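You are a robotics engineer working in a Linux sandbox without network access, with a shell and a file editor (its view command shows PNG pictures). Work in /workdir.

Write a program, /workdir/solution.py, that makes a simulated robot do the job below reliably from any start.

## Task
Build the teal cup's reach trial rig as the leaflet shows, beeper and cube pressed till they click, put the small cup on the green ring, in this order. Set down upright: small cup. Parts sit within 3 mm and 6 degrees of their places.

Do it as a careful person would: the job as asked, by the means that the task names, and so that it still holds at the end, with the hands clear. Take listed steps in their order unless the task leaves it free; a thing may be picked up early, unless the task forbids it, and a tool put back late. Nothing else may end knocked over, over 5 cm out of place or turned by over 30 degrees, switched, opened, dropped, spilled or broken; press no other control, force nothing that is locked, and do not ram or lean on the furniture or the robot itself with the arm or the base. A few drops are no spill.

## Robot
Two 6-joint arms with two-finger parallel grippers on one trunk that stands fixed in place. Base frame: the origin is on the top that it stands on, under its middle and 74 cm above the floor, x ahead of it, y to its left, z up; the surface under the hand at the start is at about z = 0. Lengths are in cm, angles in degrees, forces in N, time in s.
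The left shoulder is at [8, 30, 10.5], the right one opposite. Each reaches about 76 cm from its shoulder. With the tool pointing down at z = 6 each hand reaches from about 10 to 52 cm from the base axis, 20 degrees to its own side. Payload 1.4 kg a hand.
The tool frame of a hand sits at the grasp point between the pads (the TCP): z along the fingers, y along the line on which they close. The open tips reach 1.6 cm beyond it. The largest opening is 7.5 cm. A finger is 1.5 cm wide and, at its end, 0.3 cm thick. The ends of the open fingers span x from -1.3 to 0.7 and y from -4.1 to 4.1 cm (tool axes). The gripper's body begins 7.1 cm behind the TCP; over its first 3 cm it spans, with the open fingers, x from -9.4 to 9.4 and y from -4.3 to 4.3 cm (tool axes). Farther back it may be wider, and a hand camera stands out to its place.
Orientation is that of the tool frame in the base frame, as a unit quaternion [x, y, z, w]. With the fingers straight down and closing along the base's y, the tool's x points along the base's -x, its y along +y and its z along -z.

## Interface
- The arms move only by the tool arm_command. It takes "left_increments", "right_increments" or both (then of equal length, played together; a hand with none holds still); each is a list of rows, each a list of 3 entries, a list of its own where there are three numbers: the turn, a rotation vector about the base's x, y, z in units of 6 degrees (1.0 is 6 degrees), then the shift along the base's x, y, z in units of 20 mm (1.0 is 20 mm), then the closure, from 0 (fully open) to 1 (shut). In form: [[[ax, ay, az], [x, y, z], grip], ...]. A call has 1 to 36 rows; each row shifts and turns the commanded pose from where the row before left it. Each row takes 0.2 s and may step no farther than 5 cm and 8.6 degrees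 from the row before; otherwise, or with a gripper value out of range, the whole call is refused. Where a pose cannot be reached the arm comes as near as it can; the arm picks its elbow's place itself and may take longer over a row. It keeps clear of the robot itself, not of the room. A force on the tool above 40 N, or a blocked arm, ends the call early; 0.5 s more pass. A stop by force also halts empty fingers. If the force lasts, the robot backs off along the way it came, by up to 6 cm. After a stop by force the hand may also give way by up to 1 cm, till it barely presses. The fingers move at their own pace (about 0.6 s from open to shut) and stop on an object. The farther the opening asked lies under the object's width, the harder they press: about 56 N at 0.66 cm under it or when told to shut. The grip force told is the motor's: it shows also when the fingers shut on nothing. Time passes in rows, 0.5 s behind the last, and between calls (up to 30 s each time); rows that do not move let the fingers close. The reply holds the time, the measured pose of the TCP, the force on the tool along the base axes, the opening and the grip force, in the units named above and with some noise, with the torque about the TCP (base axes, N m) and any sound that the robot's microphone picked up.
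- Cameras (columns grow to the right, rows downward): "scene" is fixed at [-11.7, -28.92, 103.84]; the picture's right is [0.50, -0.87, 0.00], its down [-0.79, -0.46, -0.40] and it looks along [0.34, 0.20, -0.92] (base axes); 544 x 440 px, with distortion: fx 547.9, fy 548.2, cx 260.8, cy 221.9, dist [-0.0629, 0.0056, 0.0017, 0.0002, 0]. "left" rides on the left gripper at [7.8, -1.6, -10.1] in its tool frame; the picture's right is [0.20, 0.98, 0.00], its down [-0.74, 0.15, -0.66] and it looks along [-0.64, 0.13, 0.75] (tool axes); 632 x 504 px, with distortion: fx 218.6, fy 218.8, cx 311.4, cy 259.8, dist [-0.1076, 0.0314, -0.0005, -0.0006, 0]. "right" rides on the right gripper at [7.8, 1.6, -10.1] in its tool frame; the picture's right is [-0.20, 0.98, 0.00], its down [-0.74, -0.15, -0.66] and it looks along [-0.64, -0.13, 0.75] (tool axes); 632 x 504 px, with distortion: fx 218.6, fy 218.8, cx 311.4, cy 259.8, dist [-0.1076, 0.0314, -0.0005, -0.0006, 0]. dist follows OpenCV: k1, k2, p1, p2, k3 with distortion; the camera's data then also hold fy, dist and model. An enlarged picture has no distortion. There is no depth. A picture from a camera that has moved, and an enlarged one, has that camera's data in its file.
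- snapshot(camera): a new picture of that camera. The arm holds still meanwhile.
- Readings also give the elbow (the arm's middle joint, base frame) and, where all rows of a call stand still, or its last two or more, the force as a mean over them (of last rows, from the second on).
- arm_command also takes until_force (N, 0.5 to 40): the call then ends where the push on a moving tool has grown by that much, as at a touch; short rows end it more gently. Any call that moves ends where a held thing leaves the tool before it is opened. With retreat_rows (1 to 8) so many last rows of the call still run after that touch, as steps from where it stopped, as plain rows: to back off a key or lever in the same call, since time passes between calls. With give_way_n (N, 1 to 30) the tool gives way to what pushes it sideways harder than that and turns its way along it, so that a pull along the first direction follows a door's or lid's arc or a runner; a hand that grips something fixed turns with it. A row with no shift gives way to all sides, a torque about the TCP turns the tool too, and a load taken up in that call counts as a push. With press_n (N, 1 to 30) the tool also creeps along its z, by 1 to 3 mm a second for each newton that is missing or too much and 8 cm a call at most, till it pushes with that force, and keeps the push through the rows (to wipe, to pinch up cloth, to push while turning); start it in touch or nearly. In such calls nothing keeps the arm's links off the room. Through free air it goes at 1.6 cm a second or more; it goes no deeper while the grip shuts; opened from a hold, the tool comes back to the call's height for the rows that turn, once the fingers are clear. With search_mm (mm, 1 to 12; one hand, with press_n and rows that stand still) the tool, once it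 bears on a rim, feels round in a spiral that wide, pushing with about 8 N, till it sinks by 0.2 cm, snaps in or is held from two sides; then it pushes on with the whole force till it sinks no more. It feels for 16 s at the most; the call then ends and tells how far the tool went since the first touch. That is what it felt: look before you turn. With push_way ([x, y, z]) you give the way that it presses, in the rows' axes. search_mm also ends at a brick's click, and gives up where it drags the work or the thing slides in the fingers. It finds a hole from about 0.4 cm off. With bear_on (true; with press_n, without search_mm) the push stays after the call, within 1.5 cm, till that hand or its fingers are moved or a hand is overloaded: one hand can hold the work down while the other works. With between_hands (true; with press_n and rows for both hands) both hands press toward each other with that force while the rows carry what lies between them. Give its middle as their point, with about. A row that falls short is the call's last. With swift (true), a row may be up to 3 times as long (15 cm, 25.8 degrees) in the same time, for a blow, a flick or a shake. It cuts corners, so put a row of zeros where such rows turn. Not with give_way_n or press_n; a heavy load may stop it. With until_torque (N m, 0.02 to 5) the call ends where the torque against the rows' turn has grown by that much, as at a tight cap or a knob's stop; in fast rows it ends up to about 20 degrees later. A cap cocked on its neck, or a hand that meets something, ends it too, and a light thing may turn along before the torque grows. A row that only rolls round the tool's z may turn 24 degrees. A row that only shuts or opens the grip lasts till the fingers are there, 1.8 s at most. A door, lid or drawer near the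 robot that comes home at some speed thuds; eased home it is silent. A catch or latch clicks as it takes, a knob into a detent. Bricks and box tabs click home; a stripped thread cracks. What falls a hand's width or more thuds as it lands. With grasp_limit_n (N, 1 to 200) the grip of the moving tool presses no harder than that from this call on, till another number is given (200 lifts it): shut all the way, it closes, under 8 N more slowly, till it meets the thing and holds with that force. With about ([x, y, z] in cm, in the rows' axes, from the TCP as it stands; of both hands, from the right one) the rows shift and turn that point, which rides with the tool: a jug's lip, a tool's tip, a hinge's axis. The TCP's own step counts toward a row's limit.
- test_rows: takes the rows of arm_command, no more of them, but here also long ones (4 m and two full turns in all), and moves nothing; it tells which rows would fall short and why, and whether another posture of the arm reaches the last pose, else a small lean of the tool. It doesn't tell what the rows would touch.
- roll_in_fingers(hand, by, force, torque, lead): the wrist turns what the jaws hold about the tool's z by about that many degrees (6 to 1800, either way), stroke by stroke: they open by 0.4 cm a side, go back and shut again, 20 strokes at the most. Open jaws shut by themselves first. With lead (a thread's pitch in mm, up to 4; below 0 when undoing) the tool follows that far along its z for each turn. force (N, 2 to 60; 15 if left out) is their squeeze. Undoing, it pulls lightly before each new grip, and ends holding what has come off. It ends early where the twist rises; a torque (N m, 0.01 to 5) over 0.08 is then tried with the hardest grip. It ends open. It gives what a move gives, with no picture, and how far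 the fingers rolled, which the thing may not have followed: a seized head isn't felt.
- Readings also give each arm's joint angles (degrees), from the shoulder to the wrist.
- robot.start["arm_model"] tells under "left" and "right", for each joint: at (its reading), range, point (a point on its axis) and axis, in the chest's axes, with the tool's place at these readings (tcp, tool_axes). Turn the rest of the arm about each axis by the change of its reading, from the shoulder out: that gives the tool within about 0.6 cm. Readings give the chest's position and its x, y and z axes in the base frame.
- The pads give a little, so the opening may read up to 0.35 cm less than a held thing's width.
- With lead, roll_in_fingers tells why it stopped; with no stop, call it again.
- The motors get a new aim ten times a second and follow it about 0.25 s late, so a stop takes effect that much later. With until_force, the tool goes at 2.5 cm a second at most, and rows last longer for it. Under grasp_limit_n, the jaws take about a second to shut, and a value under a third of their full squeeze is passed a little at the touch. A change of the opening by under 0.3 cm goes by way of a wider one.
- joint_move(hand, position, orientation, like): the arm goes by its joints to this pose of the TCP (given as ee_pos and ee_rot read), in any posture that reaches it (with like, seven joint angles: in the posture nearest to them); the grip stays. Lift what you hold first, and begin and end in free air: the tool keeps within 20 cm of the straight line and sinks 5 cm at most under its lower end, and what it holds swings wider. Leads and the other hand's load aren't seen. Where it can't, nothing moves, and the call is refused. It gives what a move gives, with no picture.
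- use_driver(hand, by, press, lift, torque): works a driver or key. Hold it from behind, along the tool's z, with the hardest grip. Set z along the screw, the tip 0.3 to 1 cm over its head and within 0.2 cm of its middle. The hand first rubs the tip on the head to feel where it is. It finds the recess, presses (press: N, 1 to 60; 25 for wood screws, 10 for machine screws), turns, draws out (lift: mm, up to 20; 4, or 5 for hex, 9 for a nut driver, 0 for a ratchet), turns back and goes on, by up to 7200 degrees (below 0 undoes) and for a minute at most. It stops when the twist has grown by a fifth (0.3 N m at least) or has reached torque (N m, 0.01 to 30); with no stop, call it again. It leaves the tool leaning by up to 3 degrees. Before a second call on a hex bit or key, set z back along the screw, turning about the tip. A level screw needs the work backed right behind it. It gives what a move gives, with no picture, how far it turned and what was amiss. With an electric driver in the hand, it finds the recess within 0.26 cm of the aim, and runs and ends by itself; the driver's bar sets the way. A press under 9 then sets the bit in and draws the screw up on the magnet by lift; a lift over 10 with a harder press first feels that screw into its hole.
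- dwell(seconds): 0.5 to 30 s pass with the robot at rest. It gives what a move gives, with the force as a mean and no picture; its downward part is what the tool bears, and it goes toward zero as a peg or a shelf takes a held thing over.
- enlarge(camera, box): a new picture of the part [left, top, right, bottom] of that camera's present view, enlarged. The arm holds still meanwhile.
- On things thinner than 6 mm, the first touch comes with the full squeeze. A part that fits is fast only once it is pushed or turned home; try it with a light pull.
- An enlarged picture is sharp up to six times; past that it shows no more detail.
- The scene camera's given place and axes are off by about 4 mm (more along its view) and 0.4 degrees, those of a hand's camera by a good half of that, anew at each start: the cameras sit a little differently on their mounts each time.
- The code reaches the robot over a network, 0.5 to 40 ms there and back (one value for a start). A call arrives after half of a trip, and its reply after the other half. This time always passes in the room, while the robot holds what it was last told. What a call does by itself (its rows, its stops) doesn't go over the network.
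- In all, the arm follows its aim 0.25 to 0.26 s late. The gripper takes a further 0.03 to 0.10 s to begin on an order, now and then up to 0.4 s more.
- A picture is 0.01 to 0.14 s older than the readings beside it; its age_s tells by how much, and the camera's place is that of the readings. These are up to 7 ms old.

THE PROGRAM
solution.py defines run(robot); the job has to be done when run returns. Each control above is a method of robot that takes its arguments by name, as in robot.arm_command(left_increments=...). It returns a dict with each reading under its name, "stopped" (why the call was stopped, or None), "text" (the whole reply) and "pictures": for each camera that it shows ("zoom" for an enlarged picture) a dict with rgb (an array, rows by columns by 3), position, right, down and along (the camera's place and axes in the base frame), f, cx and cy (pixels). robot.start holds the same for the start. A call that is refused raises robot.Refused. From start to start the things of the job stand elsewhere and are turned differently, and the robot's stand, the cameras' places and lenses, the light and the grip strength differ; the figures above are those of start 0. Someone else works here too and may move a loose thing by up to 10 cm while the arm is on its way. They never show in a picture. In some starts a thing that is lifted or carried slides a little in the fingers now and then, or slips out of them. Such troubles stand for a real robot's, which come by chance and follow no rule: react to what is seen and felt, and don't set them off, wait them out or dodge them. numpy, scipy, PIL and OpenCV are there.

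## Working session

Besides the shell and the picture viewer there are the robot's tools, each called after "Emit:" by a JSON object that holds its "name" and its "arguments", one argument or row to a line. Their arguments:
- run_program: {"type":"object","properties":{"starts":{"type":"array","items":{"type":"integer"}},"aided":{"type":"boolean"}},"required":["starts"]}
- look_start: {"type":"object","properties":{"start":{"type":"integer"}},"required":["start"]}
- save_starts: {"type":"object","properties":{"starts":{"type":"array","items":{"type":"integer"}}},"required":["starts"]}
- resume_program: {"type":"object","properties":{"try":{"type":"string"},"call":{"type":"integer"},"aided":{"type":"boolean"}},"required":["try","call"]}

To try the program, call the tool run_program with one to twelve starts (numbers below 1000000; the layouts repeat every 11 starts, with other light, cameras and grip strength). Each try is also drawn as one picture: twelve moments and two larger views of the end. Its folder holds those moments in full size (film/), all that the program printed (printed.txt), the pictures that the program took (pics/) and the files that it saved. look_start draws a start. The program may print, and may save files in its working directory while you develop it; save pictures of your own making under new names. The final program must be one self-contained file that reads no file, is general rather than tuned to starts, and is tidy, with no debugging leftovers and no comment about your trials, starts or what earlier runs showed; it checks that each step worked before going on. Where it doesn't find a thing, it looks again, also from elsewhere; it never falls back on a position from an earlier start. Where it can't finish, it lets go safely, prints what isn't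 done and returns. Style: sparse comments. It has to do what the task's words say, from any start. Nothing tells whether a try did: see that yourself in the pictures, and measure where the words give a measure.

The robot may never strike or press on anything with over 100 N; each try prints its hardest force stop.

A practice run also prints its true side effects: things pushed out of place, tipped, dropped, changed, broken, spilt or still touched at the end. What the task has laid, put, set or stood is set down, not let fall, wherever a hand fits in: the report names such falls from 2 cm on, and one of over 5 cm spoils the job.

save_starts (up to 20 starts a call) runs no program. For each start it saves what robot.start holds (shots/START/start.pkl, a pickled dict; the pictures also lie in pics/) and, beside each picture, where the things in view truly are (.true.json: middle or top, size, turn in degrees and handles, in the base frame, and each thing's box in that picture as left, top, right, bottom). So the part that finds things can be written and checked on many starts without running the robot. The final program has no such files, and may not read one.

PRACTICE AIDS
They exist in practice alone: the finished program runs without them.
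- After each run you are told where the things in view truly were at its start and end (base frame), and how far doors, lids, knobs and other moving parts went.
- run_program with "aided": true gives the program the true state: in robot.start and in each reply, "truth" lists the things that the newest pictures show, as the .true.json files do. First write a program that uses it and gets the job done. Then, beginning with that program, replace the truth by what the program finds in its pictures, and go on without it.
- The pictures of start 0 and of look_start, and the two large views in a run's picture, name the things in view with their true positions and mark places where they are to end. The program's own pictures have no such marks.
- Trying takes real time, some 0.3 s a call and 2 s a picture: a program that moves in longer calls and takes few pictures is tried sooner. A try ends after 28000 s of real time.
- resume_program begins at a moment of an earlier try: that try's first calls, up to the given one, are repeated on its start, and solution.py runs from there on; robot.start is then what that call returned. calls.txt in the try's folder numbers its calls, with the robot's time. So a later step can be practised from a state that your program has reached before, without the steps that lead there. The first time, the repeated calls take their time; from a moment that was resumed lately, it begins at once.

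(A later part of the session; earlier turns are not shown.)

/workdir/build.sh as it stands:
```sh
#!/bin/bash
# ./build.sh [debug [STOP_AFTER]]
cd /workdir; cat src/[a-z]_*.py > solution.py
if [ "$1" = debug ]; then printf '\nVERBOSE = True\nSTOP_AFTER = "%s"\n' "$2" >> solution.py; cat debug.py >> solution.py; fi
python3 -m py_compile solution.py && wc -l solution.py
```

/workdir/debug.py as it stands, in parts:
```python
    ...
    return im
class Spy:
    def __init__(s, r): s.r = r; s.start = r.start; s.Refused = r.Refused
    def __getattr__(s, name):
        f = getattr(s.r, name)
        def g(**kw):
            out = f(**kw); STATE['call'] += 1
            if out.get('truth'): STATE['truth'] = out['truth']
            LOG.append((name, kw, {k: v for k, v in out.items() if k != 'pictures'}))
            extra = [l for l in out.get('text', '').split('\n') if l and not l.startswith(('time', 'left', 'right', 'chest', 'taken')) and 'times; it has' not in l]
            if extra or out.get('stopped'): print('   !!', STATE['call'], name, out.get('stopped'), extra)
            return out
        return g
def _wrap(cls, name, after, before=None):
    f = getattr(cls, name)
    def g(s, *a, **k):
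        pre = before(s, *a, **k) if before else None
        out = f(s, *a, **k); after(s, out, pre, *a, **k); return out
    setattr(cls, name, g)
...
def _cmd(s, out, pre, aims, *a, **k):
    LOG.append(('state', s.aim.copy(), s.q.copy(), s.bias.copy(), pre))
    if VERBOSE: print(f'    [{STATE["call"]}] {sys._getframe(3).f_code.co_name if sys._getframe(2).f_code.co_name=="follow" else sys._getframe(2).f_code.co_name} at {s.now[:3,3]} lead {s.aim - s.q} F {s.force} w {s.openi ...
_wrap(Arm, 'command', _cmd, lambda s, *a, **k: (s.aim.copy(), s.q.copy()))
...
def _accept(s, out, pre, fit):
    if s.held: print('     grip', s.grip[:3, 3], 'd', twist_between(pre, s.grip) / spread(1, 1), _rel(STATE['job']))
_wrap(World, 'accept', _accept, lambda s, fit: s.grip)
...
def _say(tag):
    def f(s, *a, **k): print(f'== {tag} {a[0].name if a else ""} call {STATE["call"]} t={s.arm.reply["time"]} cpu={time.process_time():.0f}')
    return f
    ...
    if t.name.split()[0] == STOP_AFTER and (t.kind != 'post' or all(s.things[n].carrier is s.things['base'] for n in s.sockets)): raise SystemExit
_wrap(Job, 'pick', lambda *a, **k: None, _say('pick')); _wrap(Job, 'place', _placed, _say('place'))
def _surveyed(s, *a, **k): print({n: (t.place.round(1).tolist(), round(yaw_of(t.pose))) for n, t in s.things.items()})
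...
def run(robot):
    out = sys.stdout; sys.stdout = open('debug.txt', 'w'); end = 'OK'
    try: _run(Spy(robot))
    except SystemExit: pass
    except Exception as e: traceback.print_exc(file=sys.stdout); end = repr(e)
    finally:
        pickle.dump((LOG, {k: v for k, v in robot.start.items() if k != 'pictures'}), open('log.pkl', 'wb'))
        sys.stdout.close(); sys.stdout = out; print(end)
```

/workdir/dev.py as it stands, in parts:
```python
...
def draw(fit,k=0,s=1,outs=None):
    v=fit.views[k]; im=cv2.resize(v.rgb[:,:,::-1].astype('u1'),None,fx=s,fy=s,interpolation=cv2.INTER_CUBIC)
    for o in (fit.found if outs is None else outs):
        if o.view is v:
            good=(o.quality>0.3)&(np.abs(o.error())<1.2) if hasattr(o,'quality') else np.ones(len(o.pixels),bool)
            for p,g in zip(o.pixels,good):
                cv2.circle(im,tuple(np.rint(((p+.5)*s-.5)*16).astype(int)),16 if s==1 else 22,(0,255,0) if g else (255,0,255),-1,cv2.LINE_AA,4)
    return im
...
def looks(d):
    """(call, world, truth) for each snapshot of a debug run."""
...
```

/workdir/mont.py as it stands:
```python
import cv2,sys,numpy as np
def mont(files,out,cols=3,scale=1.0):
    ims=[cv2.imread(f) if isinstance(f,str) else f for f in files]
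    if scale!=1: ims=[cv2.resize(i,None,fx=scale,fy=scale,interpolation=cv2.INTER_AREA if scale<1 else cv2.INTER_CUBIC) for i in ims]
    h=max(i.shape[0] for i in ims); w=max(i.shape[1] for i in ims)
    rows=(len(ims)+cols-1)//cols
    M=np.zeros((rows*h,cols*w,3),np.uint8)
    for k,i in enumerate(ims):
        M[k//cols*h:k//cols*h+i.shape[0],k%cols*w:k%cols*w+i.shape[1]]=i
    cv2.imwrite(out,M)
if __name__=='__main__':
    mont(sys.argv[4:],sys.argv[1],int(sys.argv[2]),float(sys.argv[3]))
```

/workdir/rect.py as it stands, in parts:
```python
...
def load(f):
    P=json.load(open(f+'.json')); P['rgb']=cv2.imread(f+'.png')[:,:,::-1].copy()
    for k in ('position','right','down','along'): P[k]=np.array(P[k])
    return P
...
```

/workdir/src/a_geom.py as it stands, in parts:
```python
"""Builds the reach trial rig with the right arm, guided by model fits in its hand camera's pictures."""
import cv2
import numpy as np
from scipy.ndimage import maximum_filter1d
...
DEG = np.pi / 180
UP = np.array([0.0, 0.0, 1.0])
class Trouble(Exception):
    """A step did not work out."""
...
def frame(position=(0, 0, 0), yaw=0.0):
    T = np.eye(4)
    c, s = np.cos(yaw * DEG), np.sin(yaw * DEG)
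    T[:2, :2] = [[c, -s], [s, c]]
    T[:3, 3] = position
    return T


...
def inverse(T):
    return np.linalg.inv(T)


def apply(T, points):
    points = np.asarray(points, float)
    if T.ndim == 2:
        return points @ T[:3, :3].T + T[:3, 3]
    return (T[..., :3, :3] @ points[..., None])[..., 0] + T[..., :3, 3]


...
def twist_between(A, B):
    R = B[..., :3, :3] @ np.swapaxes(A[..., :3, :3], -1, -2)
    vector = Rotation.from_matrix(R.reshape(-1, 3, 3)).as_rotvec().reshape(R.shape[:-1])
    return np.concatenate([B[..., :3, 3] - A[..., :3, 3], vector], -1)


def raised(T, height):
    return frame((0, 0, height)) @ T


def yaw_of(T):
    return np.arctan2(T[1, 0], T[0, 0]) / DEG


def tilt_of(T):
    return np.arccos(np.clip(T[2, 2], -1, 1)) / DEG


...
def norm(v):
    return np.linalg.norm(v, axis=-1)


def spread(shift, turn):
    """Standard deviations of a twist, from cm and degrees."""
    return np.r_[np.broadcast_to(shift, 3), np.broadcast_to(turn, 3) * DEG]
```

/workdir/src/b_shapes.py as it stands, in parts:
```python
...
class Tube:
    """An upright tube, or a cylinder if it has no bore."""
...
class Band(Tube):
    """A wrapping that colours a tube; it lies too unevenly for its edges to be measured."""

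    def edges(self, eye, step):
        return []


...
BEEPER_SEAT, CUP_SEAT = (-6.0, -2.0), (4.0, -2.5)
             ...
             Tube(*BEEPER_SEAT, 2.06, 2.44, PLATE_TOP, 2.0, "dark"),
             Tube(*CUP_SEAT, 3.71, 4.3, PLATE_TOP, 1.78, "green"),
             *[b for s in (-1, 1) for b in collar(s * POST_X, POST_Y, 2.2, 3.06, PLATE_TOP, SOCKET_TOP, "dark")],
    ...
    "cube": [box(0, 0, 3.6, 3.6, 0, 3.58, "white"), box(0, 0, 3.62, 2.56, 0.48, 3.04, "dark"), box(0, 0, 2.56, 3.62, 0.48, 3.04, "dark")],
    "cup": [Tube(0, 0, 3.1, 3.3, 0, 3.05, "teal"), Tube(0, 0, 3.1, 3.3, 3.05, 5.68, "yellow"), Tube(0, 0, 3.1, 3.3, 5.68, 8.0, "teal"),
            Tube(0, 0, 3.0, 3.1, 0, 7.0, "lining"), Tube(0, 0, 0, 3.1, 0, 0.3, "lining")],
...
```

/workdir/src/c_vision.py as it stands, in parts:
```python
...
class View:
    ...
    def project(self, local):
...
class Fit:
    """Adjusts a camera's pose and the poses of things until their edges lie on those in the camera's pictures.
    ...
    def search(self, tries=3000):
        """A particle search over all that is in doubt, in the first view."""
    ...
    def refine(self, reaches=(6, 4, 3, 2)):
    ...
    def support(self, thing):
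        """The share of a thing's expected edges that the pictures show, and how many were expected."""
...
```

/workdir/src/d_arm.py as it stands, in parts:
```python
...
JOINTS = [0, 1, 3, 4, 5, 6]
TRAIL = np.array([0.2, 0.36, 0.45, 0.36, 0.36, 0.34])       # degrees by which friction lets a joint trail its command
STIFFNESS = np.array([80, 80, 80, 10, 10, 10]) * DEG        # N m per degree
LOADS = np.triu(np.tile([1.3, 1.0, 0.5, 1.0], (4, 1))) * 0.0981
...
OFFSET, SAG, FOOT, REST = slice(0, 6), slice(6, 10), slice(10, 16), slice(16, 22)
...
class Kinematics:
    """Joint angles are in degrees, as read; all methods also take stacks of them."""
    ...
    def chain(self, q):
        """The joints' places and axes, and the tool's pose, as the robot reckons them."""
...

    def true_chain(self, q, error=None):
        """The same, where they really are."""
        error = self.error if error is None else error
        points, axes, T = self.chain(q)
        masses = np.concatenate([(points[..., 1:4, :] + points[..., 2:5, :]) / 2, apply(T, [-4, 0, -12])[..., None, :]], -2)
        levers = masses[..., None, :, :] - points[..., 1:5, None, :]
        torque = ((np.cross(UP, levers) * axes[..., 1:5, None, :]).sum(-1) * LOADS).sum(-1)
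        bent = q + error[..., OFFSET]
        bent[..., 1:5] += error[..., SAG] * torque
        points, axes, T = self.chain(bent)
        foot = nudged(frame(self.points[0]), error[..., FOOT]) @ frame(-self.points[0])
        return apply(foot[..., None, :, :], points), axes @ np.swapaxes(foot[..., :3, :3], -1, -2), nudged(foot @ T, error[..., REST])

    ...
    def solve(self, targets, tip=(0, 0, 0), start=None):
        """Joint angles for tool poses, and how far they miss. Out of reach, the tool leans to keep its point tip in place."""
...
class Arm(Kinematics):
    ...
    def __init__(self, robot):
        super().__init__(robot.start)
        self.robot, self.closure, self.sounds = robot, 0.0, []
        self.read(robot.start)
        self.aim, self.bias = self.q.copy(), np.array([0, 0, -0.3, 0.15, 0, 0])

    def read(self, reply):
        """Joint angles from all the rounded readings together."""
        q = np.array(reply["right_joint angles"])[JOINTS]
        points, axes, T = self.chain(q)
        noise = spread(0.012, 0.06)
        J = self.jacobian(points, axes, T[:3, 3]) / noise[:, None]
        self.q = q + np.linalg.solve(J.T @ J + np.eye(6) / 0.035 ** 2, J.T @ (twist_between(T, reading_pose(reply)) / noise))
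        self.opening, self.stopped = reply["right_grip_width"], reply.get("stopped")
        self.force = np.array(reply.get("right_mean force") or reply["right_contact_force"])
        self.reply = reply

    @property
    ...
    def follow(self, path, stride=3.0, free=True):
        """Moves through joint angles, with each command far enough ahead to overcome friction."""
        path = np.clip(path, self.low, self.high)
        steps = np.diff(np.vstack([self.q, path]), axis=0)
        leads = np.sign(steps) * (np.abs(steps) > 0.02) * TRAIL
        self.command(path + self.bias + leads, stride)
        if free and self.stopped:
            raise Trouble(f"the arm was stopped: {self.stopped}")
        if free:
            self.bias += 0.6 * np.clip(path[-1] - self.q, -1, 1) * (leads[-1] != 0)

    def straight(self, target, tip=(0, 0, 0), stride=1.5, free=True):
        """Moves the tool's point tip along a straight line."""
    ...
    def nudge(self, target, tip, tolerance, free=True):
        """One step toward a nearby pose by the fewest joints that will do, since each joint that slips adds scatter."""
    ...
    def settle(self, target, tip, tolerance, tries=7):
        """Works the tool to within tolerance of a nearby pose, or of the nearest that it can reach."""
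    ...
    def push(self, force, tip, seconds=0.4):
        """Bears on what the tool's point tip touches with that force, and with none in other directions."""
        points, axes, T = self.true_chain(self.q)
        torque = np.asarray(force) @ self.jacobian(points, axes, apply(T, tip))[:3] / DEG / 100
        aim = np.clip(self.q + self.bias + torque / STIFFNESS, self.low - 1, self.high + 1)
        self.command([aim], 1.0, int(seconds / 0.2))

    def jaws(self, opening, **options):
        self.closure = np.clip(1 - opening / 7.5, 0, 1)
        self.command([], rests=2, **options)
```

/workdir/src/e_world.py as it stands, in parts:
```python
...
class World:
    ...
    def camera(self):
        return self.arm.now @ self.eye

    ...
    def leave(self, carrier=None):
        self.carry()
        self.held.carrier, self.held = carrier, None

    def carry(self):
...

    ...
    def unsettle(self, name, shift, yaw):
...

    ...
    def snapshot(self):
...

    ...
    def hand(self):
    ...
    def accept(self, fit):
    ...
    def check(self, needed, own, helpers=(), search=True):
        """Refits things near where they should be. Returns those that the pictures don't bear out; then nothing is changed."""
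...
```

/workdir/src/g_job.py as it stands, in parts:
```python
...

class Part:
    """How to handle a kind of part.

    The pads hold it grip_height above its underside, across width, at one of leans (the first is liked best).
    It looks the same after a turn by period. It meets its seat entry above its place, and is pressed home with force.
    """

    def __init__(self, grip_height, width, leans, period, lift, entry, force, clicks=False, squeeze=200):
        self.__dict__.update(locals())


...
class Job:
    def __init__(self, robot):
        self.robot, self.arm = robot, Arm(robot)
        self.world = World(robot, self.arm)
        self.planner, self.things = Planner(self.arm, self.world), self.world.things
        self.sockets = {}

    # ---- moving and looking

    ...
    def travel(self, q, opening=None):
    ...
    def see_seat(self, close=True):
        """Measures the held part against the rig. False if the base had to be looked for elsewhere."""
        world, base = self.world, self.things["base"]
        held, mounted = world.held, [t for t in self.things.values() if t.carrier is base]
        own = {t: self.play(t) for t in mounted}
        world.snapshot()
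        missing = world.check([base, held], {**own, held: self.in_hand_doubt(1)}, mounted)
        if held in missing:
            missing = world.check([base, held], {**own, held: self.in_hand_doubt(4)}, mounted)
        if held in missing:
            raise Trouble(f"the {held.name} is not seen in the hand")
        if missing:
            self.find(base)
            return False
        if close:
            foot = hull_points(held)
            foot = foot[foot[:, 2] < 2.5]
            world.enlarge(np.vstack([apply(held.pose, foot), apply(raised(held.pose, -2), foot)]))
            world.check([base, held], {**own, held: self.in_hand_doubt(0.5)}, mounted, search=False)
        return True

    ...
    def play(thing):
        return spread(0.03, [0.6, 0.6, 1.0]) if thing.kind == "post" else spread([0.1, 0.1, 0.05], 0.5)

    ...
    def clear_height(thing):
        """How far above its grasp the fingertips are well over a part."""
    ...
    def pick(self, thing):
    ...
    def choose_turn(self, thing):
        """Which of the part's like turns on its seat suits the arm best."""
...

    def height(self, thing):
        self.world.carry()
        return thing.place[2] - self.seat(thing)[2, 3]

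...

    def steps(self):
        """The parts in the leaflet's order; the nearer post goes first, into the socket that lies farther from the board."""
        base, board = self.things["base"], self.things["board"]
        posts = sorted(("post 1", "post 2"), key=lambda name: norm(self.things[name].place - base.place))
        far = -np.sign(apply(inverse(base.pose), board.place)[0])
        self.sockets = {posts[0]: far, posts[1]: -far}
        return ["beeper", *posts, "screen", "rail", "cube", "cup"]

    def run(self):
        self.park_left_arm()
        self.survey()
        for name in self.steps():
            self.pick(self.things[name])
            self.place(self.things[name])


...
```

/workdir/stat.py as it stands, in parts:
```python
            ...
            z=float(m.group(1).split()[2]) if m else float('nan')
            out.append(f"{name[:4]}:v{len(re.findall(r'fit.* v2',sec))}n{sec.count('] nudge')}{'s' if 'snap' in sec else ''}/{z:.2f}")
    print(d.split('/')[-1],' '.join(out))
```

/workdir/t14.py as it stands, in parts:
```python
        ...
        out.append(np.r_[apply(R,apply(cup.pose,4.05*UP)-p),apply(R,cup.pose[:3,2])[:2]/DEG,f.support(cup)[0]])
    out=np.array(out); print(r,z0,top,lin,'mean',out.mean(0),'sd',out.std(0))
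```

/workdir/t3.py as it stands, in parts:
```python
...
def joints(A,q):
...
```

View /workdir/tmp/m.png

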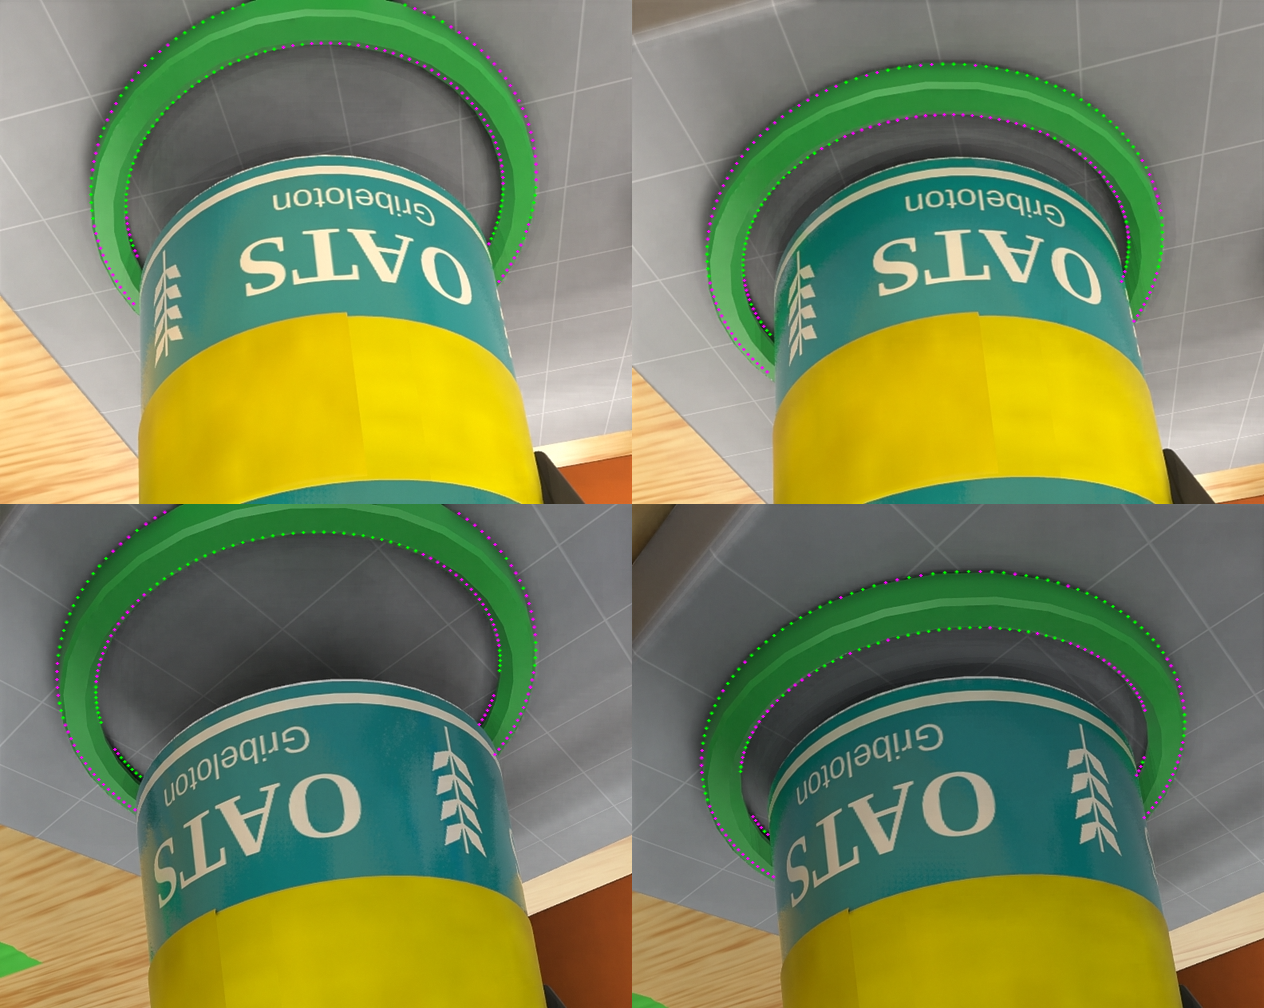

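```bash
cd /workdir; sed -i 's/Tube(\*CUP_SEAT, 3.71, 4.3, PLATE_TOP, 1.78, "green")/Ring(*CUP_SEAT, 1.63, 4.01, 0.31, "green")/' src/b_shapes.py
sed -i 's/^for r,z0,top,lin in .*/for r,z0,top,lin in ((3.3,0.0,8.08,6.9),(3.3,0.06,8.08,6.85),(3.27,0.06,8.08,6.85),(3.27,0.02,8.05,6.85)):/' t14.py; OMP_NUM_THREADS=1 python3 t14.py
```

```text
3.3 0.0 8.08 6.9 mean [ 0.38  0.02 -0.    0.75 -0.75  0.47] sd [0.13 0.06 0.   0.99 0.46 0.07]
3.3 0.0 8.08 6.9 mean [-0.07  0.02 -0.   -0.    0.    0.51] sd [0.03 0.03 0.   0.   0.   0.03]
3.3 0.06 8.08 6.85 mean [ 0.35  0.    0.    0.66 -0.55  0.49] sd [0.08 0.04 0.   0.79 0.46 0.05]
3.3 0.06 8.08 6.85 mean [ 0.    0.01 -0.   -0.    0.    0.53] sd [0.04 0.03 0.   0.   0.   0.03]
3.27 0.06 8.08 6.85 mean [ 0.31  0.02  0.    0.41 -0.62  0.47] sd [0.08 0.05 0.   0.92 0.32 0.05]
3.27 0.06 8.08 6.85 mean [ 0.06  0.   -0.   -0.   -0.    0.57] sd [0.04 0.03 0.   0.   0.   0.02]
3.27 0.02 8.05 6.85 mean [ 0.35  0.03  0.    0.15 -0.62  0.45] sd [0.09 0.05 0.   0.96 0.5  0.05]
3.27 0.02 8.05 6.85 mean [ 0.07  0.01 -0.   -0.   -0.    0.56] sd [0.04 0.03 0.   0.   0.   0.03]
```

```bash
cd /workdir; sed -i 's/^for r,z0,top,lin in .*/for r,z0,top,lin,a,b in ((3.28,0.06,8.08,6.85,.26,.41),(3.28,0.0,8.08,6.85,.2,.36),(3.28,0.0,8.08,6.85,.26,.41),(3.28,0.06,8.08,6.85,.32,.47)):/; s/cup.solids=\[Tube(0,0,r-.13,r,z0,top,.teal.),/cup.solids=[Tube(0,0,r-.13,r,z0,top,"teal"),Tube(0,0,r-.1,r+.002,a,b,"white"),/; s/print(r,z0,top,lin,/print(r,z0,a,b,/' t14.py; OMP_NUM_THREADS=1 python3 t14.py
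```

```text
3.28 0.06 0.26 0.41 mean [ 0.19  0.07  0.   -0.18 -0.59  0.38] sd [0.15 0.16 0.   0.93 0.44 0.14]
3.28 0.06 0.26 0.41 mean [ 0.03 -0.   -0.   -0.    0.    0.56] sd [0.03 0.03 0.   0.   0.   0.03]
3.28 0.0 0.2 0.36 mean [ 0.24  0.06 -0.   -0.2  -0.57  0.37] sd [0.15 0.17 0.   0.92 0.62 0.12]
3.28 0.0 0.2 0.36 mean [ 0.02  0.   -0.   -0.    0.    0.55] sd [0.04 0.04 0.   0.   0.   0.03]
3.28 0.0 0.26 0.41 mean [ 0.23  0.01  0.    0.06 -0.43  0.35] sd [0.18 0.05 0.   1.12 0.51 0.06]
3.28 0.0 0.26 0.41 mean [ 0.02  0.   -0.   -0.   -0.    0.54] sd [0.03 0.03 0.   0.   0.   0.03]
3.28 0.06 0.32 0.47 mean [ 0.21  0.03  0.   -0.02 -0.62  0.33] sd [0.16 0.06 0.   0.88 0.42 0.06]
3.28 0.06 0.32 0.47 mean [ 0.03  0.   -0.   -0.    0.    0.55] sd [0.03 0.03 0.   0.   0.   0.02]
```

```bash
cd /workdir; cat > t15.py <<'E'
from dev import *
ims=[];ov=[]
for d in ['runs/010_start0']+['runs/011_start%d'%k for k in (1,2,3,5,22,14)]:
    A=list(looks(d)); L=[x for x in A if x[1]['held']=='cup']
    for x in L[1:2]:
        c,s,make,tr=x
        w=make(); w.views+=w.zooms; base=w.things['base']; cup=w.things['cup']
        fit=w.fit([base],{}).search().refine(); w.accept(fit)
        T={t['name']:t for t in tr}
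        ring=apply(base.pose,[*CUP_SEAT,1.4]); dy=yaw_of(base.pose)-T['trial base']['yaw']
        p=ring+apply(frame(yaw=dy),np.array(T['small cup']['centre'])-T['green ring']['top'])
        r,z0,top,lin=3.28,0.06,8.08,6.85
        cup.pose=frame(p-4.05*UP); print(d,T['small cup']['tilt'],fit.support(base),w.camera[:3,3]-cup.place)
        eye=apply(inverse(cup.pose),w.camera[:3,3]); a=np.arctan2(eye[1],eye[0])
        Z,A_=np.meshgrid(np.linspace(8.5,-.5,540),np.linspace(-.9,.9,150),indexing='ij'); P=np.stack([r*np.cos(a+A_),r*np.sin(a+A_),Z],-1)
        im=0
        for v in w.views:
            px=v.project(apply(inverse(w.camera)@cup.pose,P)).astype('f4')
            m=cv2.remap(v.rgb,px,None,cv2.INTER_CUBIC).clip(0,255).astype('u1')[:,:,::-1].copy(); ok=((px>2)&(px<v.size-3)).all(-1)[...,None]
            im=np.where(ok,m,im).astype('u1')
        for z in (0,.3,3,5.7,8): im[int((8.5-z)*60),::4]=(0,0,255)
        ims.append(im)
        cup.solids=[Tube(0,0,r-.13,r,z0,top,'teal'),Tube(0,0,r-.1,r+.002,.26,.41,"white"),Band(0,0,r-.1,r+.03,3.05,5.68,'yellow'),Tube(0,0,r-.15,r-.13,0.2,lin,'lining'),Band(0,0,0,r-.15,0.15,.3,'lining')]
        f=Fit(w.views,w.camera,[*w.things.values(),w.hand()],[cup],{},{cup:spread([.3,.3,.01],1)}).search().refine()
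        if len(ov)<2: ov+=[cv2.resize(draw(f,0,3)[150:950,450:1450],(525,420),interpolation=cv2.INTER_AREA),cv2.resize(draw(f,1),(525,420),interpolation=cv2.INTER_AREA)]
cv2.imwrite('tmp/m.png',np.vstack([np.hstack(ims),np.hstack(ov)]))
E
OMP_NUM_THREADS=1 python3 t15.py
```

```text
runs/010_start0 0 (np.float64(0.6528901122241272), np.float64(401.31785014102184)) [-11.98   1.86  10.56]
runs/011_start1 1 (np.float64(0.6037461904492648), np.float64(387.95521083635305)) [-11.95   4.84   8.37]
runs/011_start2 0 (np.float64(0.6139546113354872), np.float64(412.5838292423407)) [-12.39   2.27  10.47]
runs/011_start3 2 (np.float64(0.5990920882137969), np.float64(414.2098716732391)) [-10.8    6.25   9.86]
runs/011_start5 1 (np.float64(0.6510055383961618), np.float64(448.30169156142284)) [-12.51   0.12  10.31]
runs/011_start22 0 (np.float64(0.6543131838515703), np.float64(405.2697062461971)) [-12.1    1.94  10.49]
runs/011_start14 1 (np.float64(0.41805596705240144), np.float64(422.39263410693053)) [-10.07   6.86  10.12]
```

View /workdir/tmp/m.png

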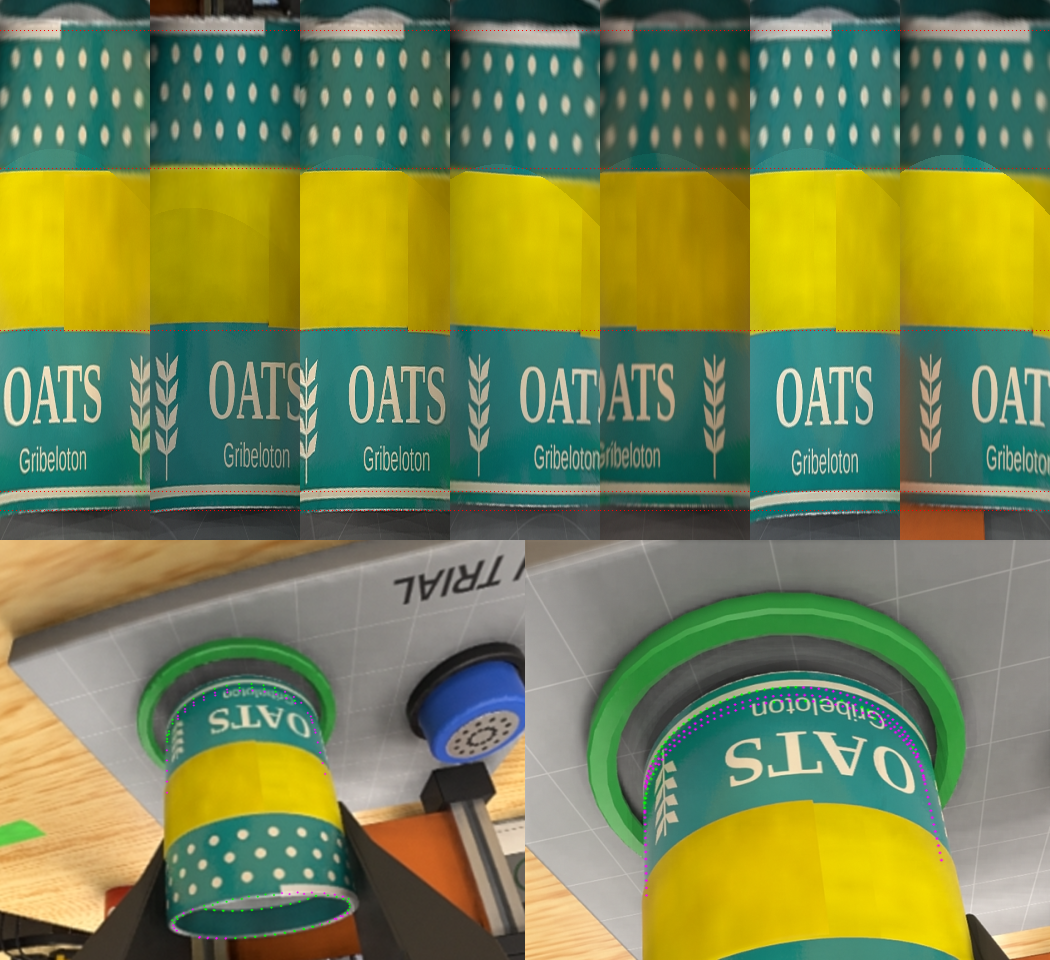

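```bash
cd /workdir; python3 - <<'E'
s=open('t14.py').read()
i=s.index('for r,z0,top,lin')
s=s[:i]+'''
def model(r,white,bottom):
    return [(Tube if bottom else Band)(0,0,r-.13,r,0,3.03,'teal'),Tube(0,0,r-.13,r+.02,3.03,5.68,'yellow'),Tube(0,0,r-.13,r,5.68,8.08,'teal'),Tube(0,0,r-.15,r-.13,0.2,6.85,'lining'),Band(0,0,0,r-.15,0.15,.3,'lining')]+[Tube(0,0,r-.1,r+.002,.22,.38,'white')]*white
for args in ((3.28,1,0),(3.28,0,0),(3.28,1,1),(3.25,1,0),(3.31,1,0)):
  for data in held,put:
    out=[]
    for w,p,pose in data:
        cup=w.things['cup']; cup.pose=frame(p-4.05*UP+[.1,.1,.1*(data is held)])
        cup.solids=model(*args)
        f=Fit(w.views,w.camera,[*w.things.values(),w.hand()],[cup],{},{cup:spread([.3,.3,.01],.1) if data is put else spread(.2,1)}).search().refine()
        way=p-w.camera[:3,3]; yaw=np.arctan2(way[1],way[0])/DEG; R=frame(yaw=-yaw)
        out.append(np.r_[apply(R,apply(cup.pose,4.05*UP)-p),apply(R,cup.pose[:3,2])[:2]/DEG,f.support(cup)[0]])
    out=np.array(out); print(args,'mean',out.mean(0),'sd',out.std(0))
'''
open('t14.py','w').write(s)
E
OMP_NUM_THREADS=1 python3 t14.py
```

```text
(3.28, 1, 0) mean [-0.08 -0.01  0.09 -0.37 -0.12  0.63] sd [0.06 0.04 0.04 0.71 0.33 0.04]
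(3.28, 1, 0) mean [-0.06 -0.01  0.   -0.03  0.    0.61] sd [0.03 0.03 0.   0.   0.   0.04]
(3.28, 0, 0) mean [ 0.01  0.01  0.05 -0.51 -0.07  0.65] sd [0.11 0.05 0.04 0.63 0.51 0.09]
(3.28, 0, 0) mean [-0.07 -0.01  0.   -0.02  0.    0.63] sd [0.02 0.03 0.   0.   0.   0.03]
(3.28, 1, 1) mean [-0.05 -0.01  0.06 -0.25 -0.22  0.53] sd [0.08 0.04 0.05 0.71 0.23 0.03]
(3.28, 1, 1) mean [-0.07 -0.01  0.   -0.03  0.    0.58] sd [0.03 0.03 0.   0.01 0.   0.04]
(3.25, 1, 0) mean [-0.11 -0.01  0.09 -0.38  0.01  0.6 ] sd [0.06 0.04 0.04 0.81 0.32 0.04]
(3.25, 1, 0) mean [-0.1  -0.01  0.   -0.02 -0.    0.56] sd [0.03 0.03 0.   0.01 0.   0.04]
(3.31, 1, 0) mean [-0.03 -0.01  0.07 -0.34 -0.26  0.66] sd [0.05 0.04 0.03 0.73 0.37 0.04]
(3.31, 1, 0) mean [-0.04 -0.01  0.   -0.02  0.    0.63] sd [0.03 0.03 0.   0.01 0.   0.03]
```

```bash
cd /workdir; python3 - <<'E'
s=open('src/b_shapes.py').read()
i=s.index('    "cup": [Tube'); j=s.index('}',i)
s=s[:i]+'''    "cup": [Band(0, 0, 3.18, 3.31, 0, 3.03, "teal"), Tube(0, 0, 3.2, 3.312, 0.22, 0.38, "white"),
            Tube(0, 0, 3.18, 3.33, 3.03, 5.68, "yellow"), Tube(0, 0, 3.18, 3.31, 5.68, 8.08, "teal"),
            Tube(0, 0, 3.16, 3.18, 0.2, 6.85, "lining"), Band(0, 0, 0, 3.16, 0.15, 0.3, "lining")],
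'''+s[j:]
s=s.replace('''"""A wrapping that colours a tube; it lies too unevenly for its edges to be measured."""''','''"""A tube whose edges are too faint to be measured."""''')
open('src/b_shapes.py','w').write(s)
E
cat > t17.py <<'E'
from dev import *
R=[]
for d in ['runs/010_start0']+['runs/011_start%d'%k for k in (1,2,3,5,22,14)]:
    LOG,st=pickle.load(open(d+'/log.pkl','rb')); K=Kinematics(st)
    if d[-1]=='0': print([ {k:v for k,v in e[2].items() if k not in('text','truth') and not k.startswith(('left','chest'))} for e in LOG if e[0]=='arm_command' and 'snap' in e[2]['text']][:1])
    last=None
    for e in LOG:
        if e[0]=='arm_command': last=e
        if e[0]=='state':
            aim,q,bias,(a0,q0)=e[1:]
            points,axes,T=K.chain(q); masses=np.concatenate([(points[1:4]+points[2:5])/2,apply(T,[-4,0,-12])[None]]); levers=masses[None]-points[1:5,None]
            tq=((np.cross(UP,levers)*axes[1:5,None]).sum(-1)*LOADS).sum(-1)
            n=len(last[1].get('right_increments',[]))
            R.append(np.r_[aim-q,q-q0,tq,n,int(d.split('start')[1]),aim-a0])
R=np.array(R); print(R[:,12:16].min(0),R[:,12:16].max(0))
for j in range(6):
    for lo,hi in ((0.08,0.3),(0.3,1.5),(1.5,6)):
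        ok=(abs(R[:,6+j])>lo)&(abs(R[:,6+j])<hi)&(np.sign(R[:,6+j])==np.sign(R[:,18+j]))
        s=np.sign(R[ok,6+j]); t=R[ok,11+j] if 1<=j<=4 else 0*s
        A=np.c_[s,s*abs(t),t,np.eye(40)[R[ok,17].astype(int)]]; y=R[ok,j]; W=np.ones(len(y))
        for _ in range(8):
            p=np.linalg.lstsq(A*W[:,None],y*W,rcond=None)[0]; r=y-A@p; W=1/np.sqrt(1+(r/.12)**2)
        print(j,lo,ok.sum(),'trail %.2f + %.3f|t|, bias %.3f t'%tuple(p[:3]),p[3:][p[3:]!=0].mean().round(2),'mad',np.median(abs(r)).round(2))
E
OMP_NUM_THREADS=1 python3 t17.py
```

```text
[{'stopped': None, 'time': 45.5, 'right_ee_pos': [23.25, -12.99, 4.14], 'right_ee_rot': [-0.576, 0.817, 0.036, -0.003], 'right_contact_force': [-2.7, 1.7, 1.4], 'right_torque': [-0.31, -0.6, -0.07], 'right_grip_width': 3.85, 'right_grip_force': 56.2, 'right_joint angles': [46.0, 5.0, 0.0, 118.5, 56.1, 85.8, -24.4], 'right_elbow': [8.87, -26.98, 36.79], "right joints allow a turn about the tool's z of": [150.0, -90.0], 'heard': 'snap'}]
[-0.47  4.54 -0.08 -0.18] [11.22  5.79  0.84  0.22]
0 0.08 370 trail 0.04 + 0.000|t|, bias 0.000 t -0.03 mad 0.15
0 0.3 154 trail 0.18 + 0.000|t|, bias -0.000 t -0.03 mad 0.14
0 1.5 10 trail 0.11 + 0.000|t|, bias 0.000 t 0.23 mad 0.22
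1 0.08 188 trail 0.30 + 0.030|t|, bias -0.086 t 0.45 mad 0.32
1 0.3 355 trail 0.11 + 0.078|t|, bias -0.026 t 0.22 mad 0.23
1 1.5 83 trail 0.14 + 0.062|t|, bias -0.019 t 0.04 mad 0.19
2 0.08 163 trail 2.15 + -0.332|t|, bias 0.524 t -1.59 mad 0.56
2 0.3 159 trail -0.15 + 0.121|t|, bias -0.412 t 2.15 mad 0.35
2 1.5 198 trail 0.55 + -0.015|t|, bias -0.024 t 0.03 mad 0.19
3 0.08 190 trail 0.42 + -0.100|t|, bias 2.660 t -0.52 mad 0.58
3 0.3 179 trail 0.11 + 0.503|t|, bias 1.055 t -0.28 mad 0.29
3 1.5 171 trail 0.38 + -0.095|t|, bias -0.017 t -0.05 mad 0.15
4 0.08 286 trail 0.30 + -0.319|t|, bias 1.346 t 0.01 mad 0.22
4 0.3 212 trail 0.33 + -0.115|t|, bias -0.385 t 0.27 mad 0.2
4 1.5 32 trail 0.39 + 2.470|t|, bias 4.379 t -0.02 mad 0.33
5 0.08 282 trail 0.21 + 0.000|t|, bias 0.000 t -0.06 mad 0.2
5 0.3 279 trail 0.32 + 0.000|t|, bias -0.000 t -0.09 mad 0.2
5 1.5 46 trail 0.24 + 0.000|t|, bias -0.000 t -0.03 mad 0.37
```

```bash
cd /workdir; python3 - <<'E'
s=open('src/d_arm.py').read()
s=s.replace('''TRAIL = np.array([0.2, 0.36, 0.45, 0.36, 0.36, 0.34])       # degrees by which friction lets a joint trail its command
''','''TRAIL = np.array([0.16, 0.15, 0.45, 0.34, 0.33, 0.31])      # degrees by which friction lets a joint trail its command
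SHOULDER_TRAIL = np.array([0, 0.06, 0, 0, 0, 0])            # and more for each N m on the shoulder
''')
s=s.replace('''    def true_chain(self, q, error=None):
        """The same, where they really are."""
        error = self.error if error is None else error
        points, axes, T = self.chain(q)
        masses = np.concatenate([(points[..., 1:4, :] + points[..., 2:5, :]) / 2, apply(T, [-4, 0, -12])[..., None, :]], -2)
        levers = masses[..., None, :, :] - points[..., 1:5, None, :]
        torque = ((np.cross(UP, levers) * axes[..., 1:5, None, :]).sum(-1) * LOADS).sum(-1)
        bent = q + error[..., OFFSET]
        bent[..., 1:5] += error[..., SAG] * torque
''','''    def torque(self, q):
        """What the arm's weight puts on its four middle joints."""
        points, axes, T = self.chain(q)
        masses = np.concatenate([(points[..., 1:4, :] + points[..., 2:5, :]) / 2, apply(T, [-4, 0, -12])[..., None, :]], -2)
        levers = masses[..., None, :, :] - points[..., 1:5, None, :]
        return ((np.cross(UP, levers) * axes[..., 1:5, None, :]).sum(-1) * LOADS).sum(-1)

    def true_chain(self, q, error=None):
        """The joints' places and axes, and the tool's pose, where they really are."""
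        error = self.error if error is None else error
        bent = q + error[..., OFFSET]
        bent[..., 1:5] += error[..., SAG] * self.torque(q)
''')
s=s.replace("self.robot, self.closure, self.sounds = robot, 0.0, []","self.robot, self.closure, self.clicked = robot, 0.0, False")
s=s.replace('''        self.force = np.array(reply.get("right_mean force") or reply["right_contact_force"])
        self.reply = reply
''','''        self.clicked |= any(word in str(reply.get("heard")) for word in ("snap", "click"))
''')
s=s.replace("leads = np.sign(steps) * (np.abs(steps) > 0.02) * TRAIL","leads = np.sign(steps) * (np.abs(steps) > 0.02) * (TRAIL + SHOULDER_TRAIL * np.abs(self.torque(path)[:, :1]))")
open('src/d_arm.py','w').write(s)

s=open('src/g_job.py').read()
i=s.index('class Part:'); j=s.index('IN_HAND')
s=s[:i]+'''@dataclass
class Part:
    grip_height: float      # of the pads above the underside
    width: float            # between the pads
    leans: tuple            # of the hand, the best liked first
    period: int             # the turn after which the part looks the same
    lift: float             # that frees it from where it stands
    entry: float            # the height over its place at which it meets its seat
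    force: float            # that brings it home
    clicks: bool = False
    squeeze: float = 200


PARTS = dict(
    beeper=Part(2.55, 3.92, (0, 10, -10), 15, 2.5, 0.6, 10, clicks=True),
    post=Part(9.4, 2.0, (25, 15, 35, 5, -5), 90, 3.0, 2.2, 10),
    screen=Part(5.0, 0.45, (15, 25, 5, -5, 35), 180, 3.2, 8.8, 5),
    rail=Part(2.05, 2.85, (10, 0, 20, -10, 30), 180, 3.0, 1.03, 12),
    cube=Part(2.3, 3.6, (15, 25, 5, 35, -5), 90, 3.0, 1.2, 10, clicks=True),
    cup=Part(5.6, 6.6, (20, 30, 10, 0, 40, -10), 15, 3.5, 0.55, 3, squeeze=18))
'''+s[j:]
i=s.index('    def height(self, thing):'); j=s.index('    def steps(self):')
s=s[:i]+'''    def offset(self, thing):
        """How far a part is from its place, in the axes of that place."""
        self.world.carry()
        return apply(inverse(self.seat(thing)), thing.place)

    def over_seat(self, height, shift=(0, 0)):
        """The tool's pose that puts the held part so high over its place."""
        return self.seat(self.world.held) @ frame((*shift, height)) @ self.turn @ inverse(self.world.grip)

    @property
    def tip(self):
        return self.world.grip[:3, 3]

    @staticmethod
    def tolerance(thing):
        if thing.kind in ROUND:
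            return spread([0.045, 0.045, 0.12] if thing.kind == "beeper" else [0.07, 0.07, 0.15], [0.7, 0.7, 12])
        return spread([0.045, 0.045, 0.12], [0.7, 0.7, 0.35 if thing.kind in ("screen", "rail") else 1.0])

    def line_up(self, thing, shift):
        """Brings the held part just over its seat and measures it there."""
        arm, entry, tolerance = self.arm, PARTS[thing.kind].entry, self.tolerance(thing)
        for _ in range(8):
            if norm(self.offset(thing)[:2]) > 1.5 or self.turn is None:
                self.turn = self.choose_turn(thing)
                self.travel(arm.solve(self.over_seat(entry + 1.6), self.tip)[0])
                self.see_seat()
                continue
            arm.straight(self.over_seat(entry + 0.35), self.tip, stride=1.0)
            arm.settle(self.over_seat(entry + 0.3), self.tip, 2 * tolerance, 3)
            if self.see_seat() and norm(self.offset(thing)[:2]) < 0.5:
                arm.settle(self.over_seat(entry + 0.25, shift), self.tip, tolerance)
                return
        raise Trouble(f"the {thing.name} could not be lined up")

    def insert(self, thing, shift):
        """Lowers the held part in stages and presses it home. False if it caught on something."""
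        arm, part = self.arm, PARTS[thing.kind]
        first = max(part.entry - 0.7, 0)
        arm.clicked = False
        for height in np.linspace(first, 0, int(np.ceil(first / 2.8)) + 1):
            if height == first:
                arm.nudge(self.over_seat(height, shift), self.tip, self.tolerance(thing) * [1, 1, 1, 2, 2, 1], free=False)
            else:
                arm.straight(self.over_seat(height), self.tip, stride=0.8, free=False)
            for force in (4, 8):
                if self.offset(thing)[2] > height + 0.25:
                    arm.push(-force * UP, self.tip)
            if self.offset(thing)[2] > height + 0.3 and not arm.clicked:
                return False
        for force in (part.force / 2, part.force, 18, 26, 34):
            if force <= part.force or part.clicks and not arm.clicked:
                arm.push(-force * UP, self.tip)
        arm.push(-1 * UP, self.tip)
        return arm.clicked or not part.clicks

    def place(self, thing):
        arm, part = self.arm, PARTS[thing.kind]
        self.turn = None
        for attempt in range(8):
            shift = 0.08 * (attempt > 1) * np.array([np.cos(2.4 * attempt), np.sin(2.4 * attempt)])
            self.line_up(thing, shift)
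            if self.insert(thing, shift) and (part.clicks or self.see_seat() and self.is_home(thing, 0.16)):
                break
            self.keep_hold()
            arm.straight(raised(arm.now, part.entry + 0.5 - self.offset(thing)[2]), stride=1.0, free=False)
        else:
            raise Trouble(f"the {thing.name} did not go into its place")
        self.world.leave(self.things["base"])
        arm.jaws(min(7.5, part.width + 1.4))
        arm.straight(raised(arm.now, self.clear_height(thing)), stride=1.0)

    def is_home(self, thing, slack):
        offset = self.offset(thing)
        return norm(offset[:2]) < (slack if thing.kind == "cup" else 0.4) and offset[2] < 0.5 and tilt_of(thing.pose) < 6

    def see_mounted(self, thing):
        """Measures a part that has been let go of in its place."""
        world, base = self.world, self.things["base"]
        offset, seat = self.offset(thing), self.seat(thing)
        thing.pose = seat @ frame((*offset[:2] * (thing.kind == "cup"), 0)) @ self.turn
        mounted = [t for t in self.things.values() if t.carrier is base]
        own = {t: self.play(t) for t in mounted}
        world.unsettle("base", 0.1, 0.5)
        world.snapshot()
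        for scale in (1, 4):
            if not world.check([base, thing], {**own, thing: own[thing] * scale}, mounted):
                return True
        return False

    def keep_hold(self):
        held = self.world.held
        if held and abs(self.arm.opening - PARTS[held.kind].width) > min(0.45, PARTS[held.kind].width / 2):
            raise Trouble(f"the {held.name} has left the fingers")

    def mount(self, thing):
        self.pick(thing)
        self.place(thing)
        if not (self.see_mounted(thing) and self.is_home(thing, 0.25)):
            raise Trouble(f"the {thing.name} is not seen in its place")

'''+s[j:]
s=s.replace('''            self.pick(self.things[name])
            self.place(self.things[name])
''','''            self.mount(self.things[name])
''')
s=s.replace('''        self.sockets = {}

''','''        self.sockets, self.turn = {}, None

''')
s=s.replace('''        return spread(0.03, [0.6, 0.6, 1.0]) if thing.kind == "post" else spread([0.1, 0.1, 0.05], 0.5)''','''        """How a mounted part may sit."""
        if thing.kind == "cup":
            return spread([0.15, 0.15, 0.01], 0.1)
        return spread(0.03, [0.6, 0.6, 1.0]) if thing.kind == "post" else spread([0.1, 0.1, 0.05], 0.5)''')
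s=s.replace('''        own = {t: self.play(t) for t in mounted}
        world.snapshot()
        missing''','''        own = {t: self.play(t) for t in mounted}
        self.keep_hold()
        world.snapshot()
        missing''')
open('src/g_job.py','w').write(s)
s=open('src/a_geom.py').read()
s=s.replace('import cv2\n','from dataclasses import dataclass\n\nimport cv2\n')
open('src/a_geom.py','w').write(s)

s=open('debug.py').read()
s=s.replace("if out.get('truth'): STATE['truth'] = out['truth']","""if out.get('truth'): _truth(out)
            if 'right_contact_force' in out: STATE['reply'] = out""")
s=s.replace("class Spy:","""SEEN = {}
def _truth(out):
    STATE['truth'] = out['truth']; job = STATE['job']; held = job and job.world.held
    names = dict(base='trial base', post='slotted post', screen='orange screen', rail='top rail', cube='marker cube', beeper='blue beeper', cup='small cup')
    for t in out['truth']:
        if 'centre' not in t: continue
        c = np.array(t['centre']); old = SEEN.setdefault(t['name'], [])
        if held and names[held.kind] == t['name']: STATE['was'] = t['name'], STATE['call']
        recent = STATE.get('was', (0, 0))[0] == t['name'] and STATE['call'] - STATE['was'][1] < 4
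        if not recent and len(old) > (t['name'] == 'slotted post') and min(norm(c - o) for o in old) > 0.45: print('   !! MOVED', STATE['call'], t['name'], old[-1], '->', c, t.get('yaw'), t.get('tilt'))
        old.append(c)
class Spy:""")
s=s.replace("F {s.force} w","F {np.array(STATE['reply']['right_contact_force'])} w").replace('t={s.arm.reply["time"]}','t={STATE["reply"]["time"]}')
s=s.replace("_wrap(Job, 'place', _placed, _say('place'))","_wrap(Job, 'place', lambda *a, **k: None, _say('place')); _wrap(Job, 'mount', _placed)\n_wrap(Job, 'insert', lambda s, out, pre, *a: print('   inserted', out))\n_wrap(Job, 'find', lambda *a, **k: None, lambda s, t: print('   !! find', t.name))")
s=s.replace("    if s.held: print('     grip'","    if s.held and norm(twist_between(pre, s.grip) / spread(0.45, 4)) > 1: print('   !! SLID', s.held.name, twist_between(pre, s.grip) / spread(1, 1))\n    if s.held: print('     grip'")
s=s.replace("sys.stdout.close(); sys.stdout = out; print(end)","sys.stdout.close(); sys.stdout = out; print(end, ''.join(l[:120] for l in open('debug.txt') if '!!' in l and 'heard: snap' not in l)[:600])")
open('debug.py','w').write(s)
s=open('stat.py').read()
s=s.replace("""n{sec.count('] nudge')}""","""n{sec.count('] nudge')}i{sec.count('inserted')}""")
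open('stat.py','w').write(s)
E
./build.sh debug none
```

```text
1485 solution.py
```

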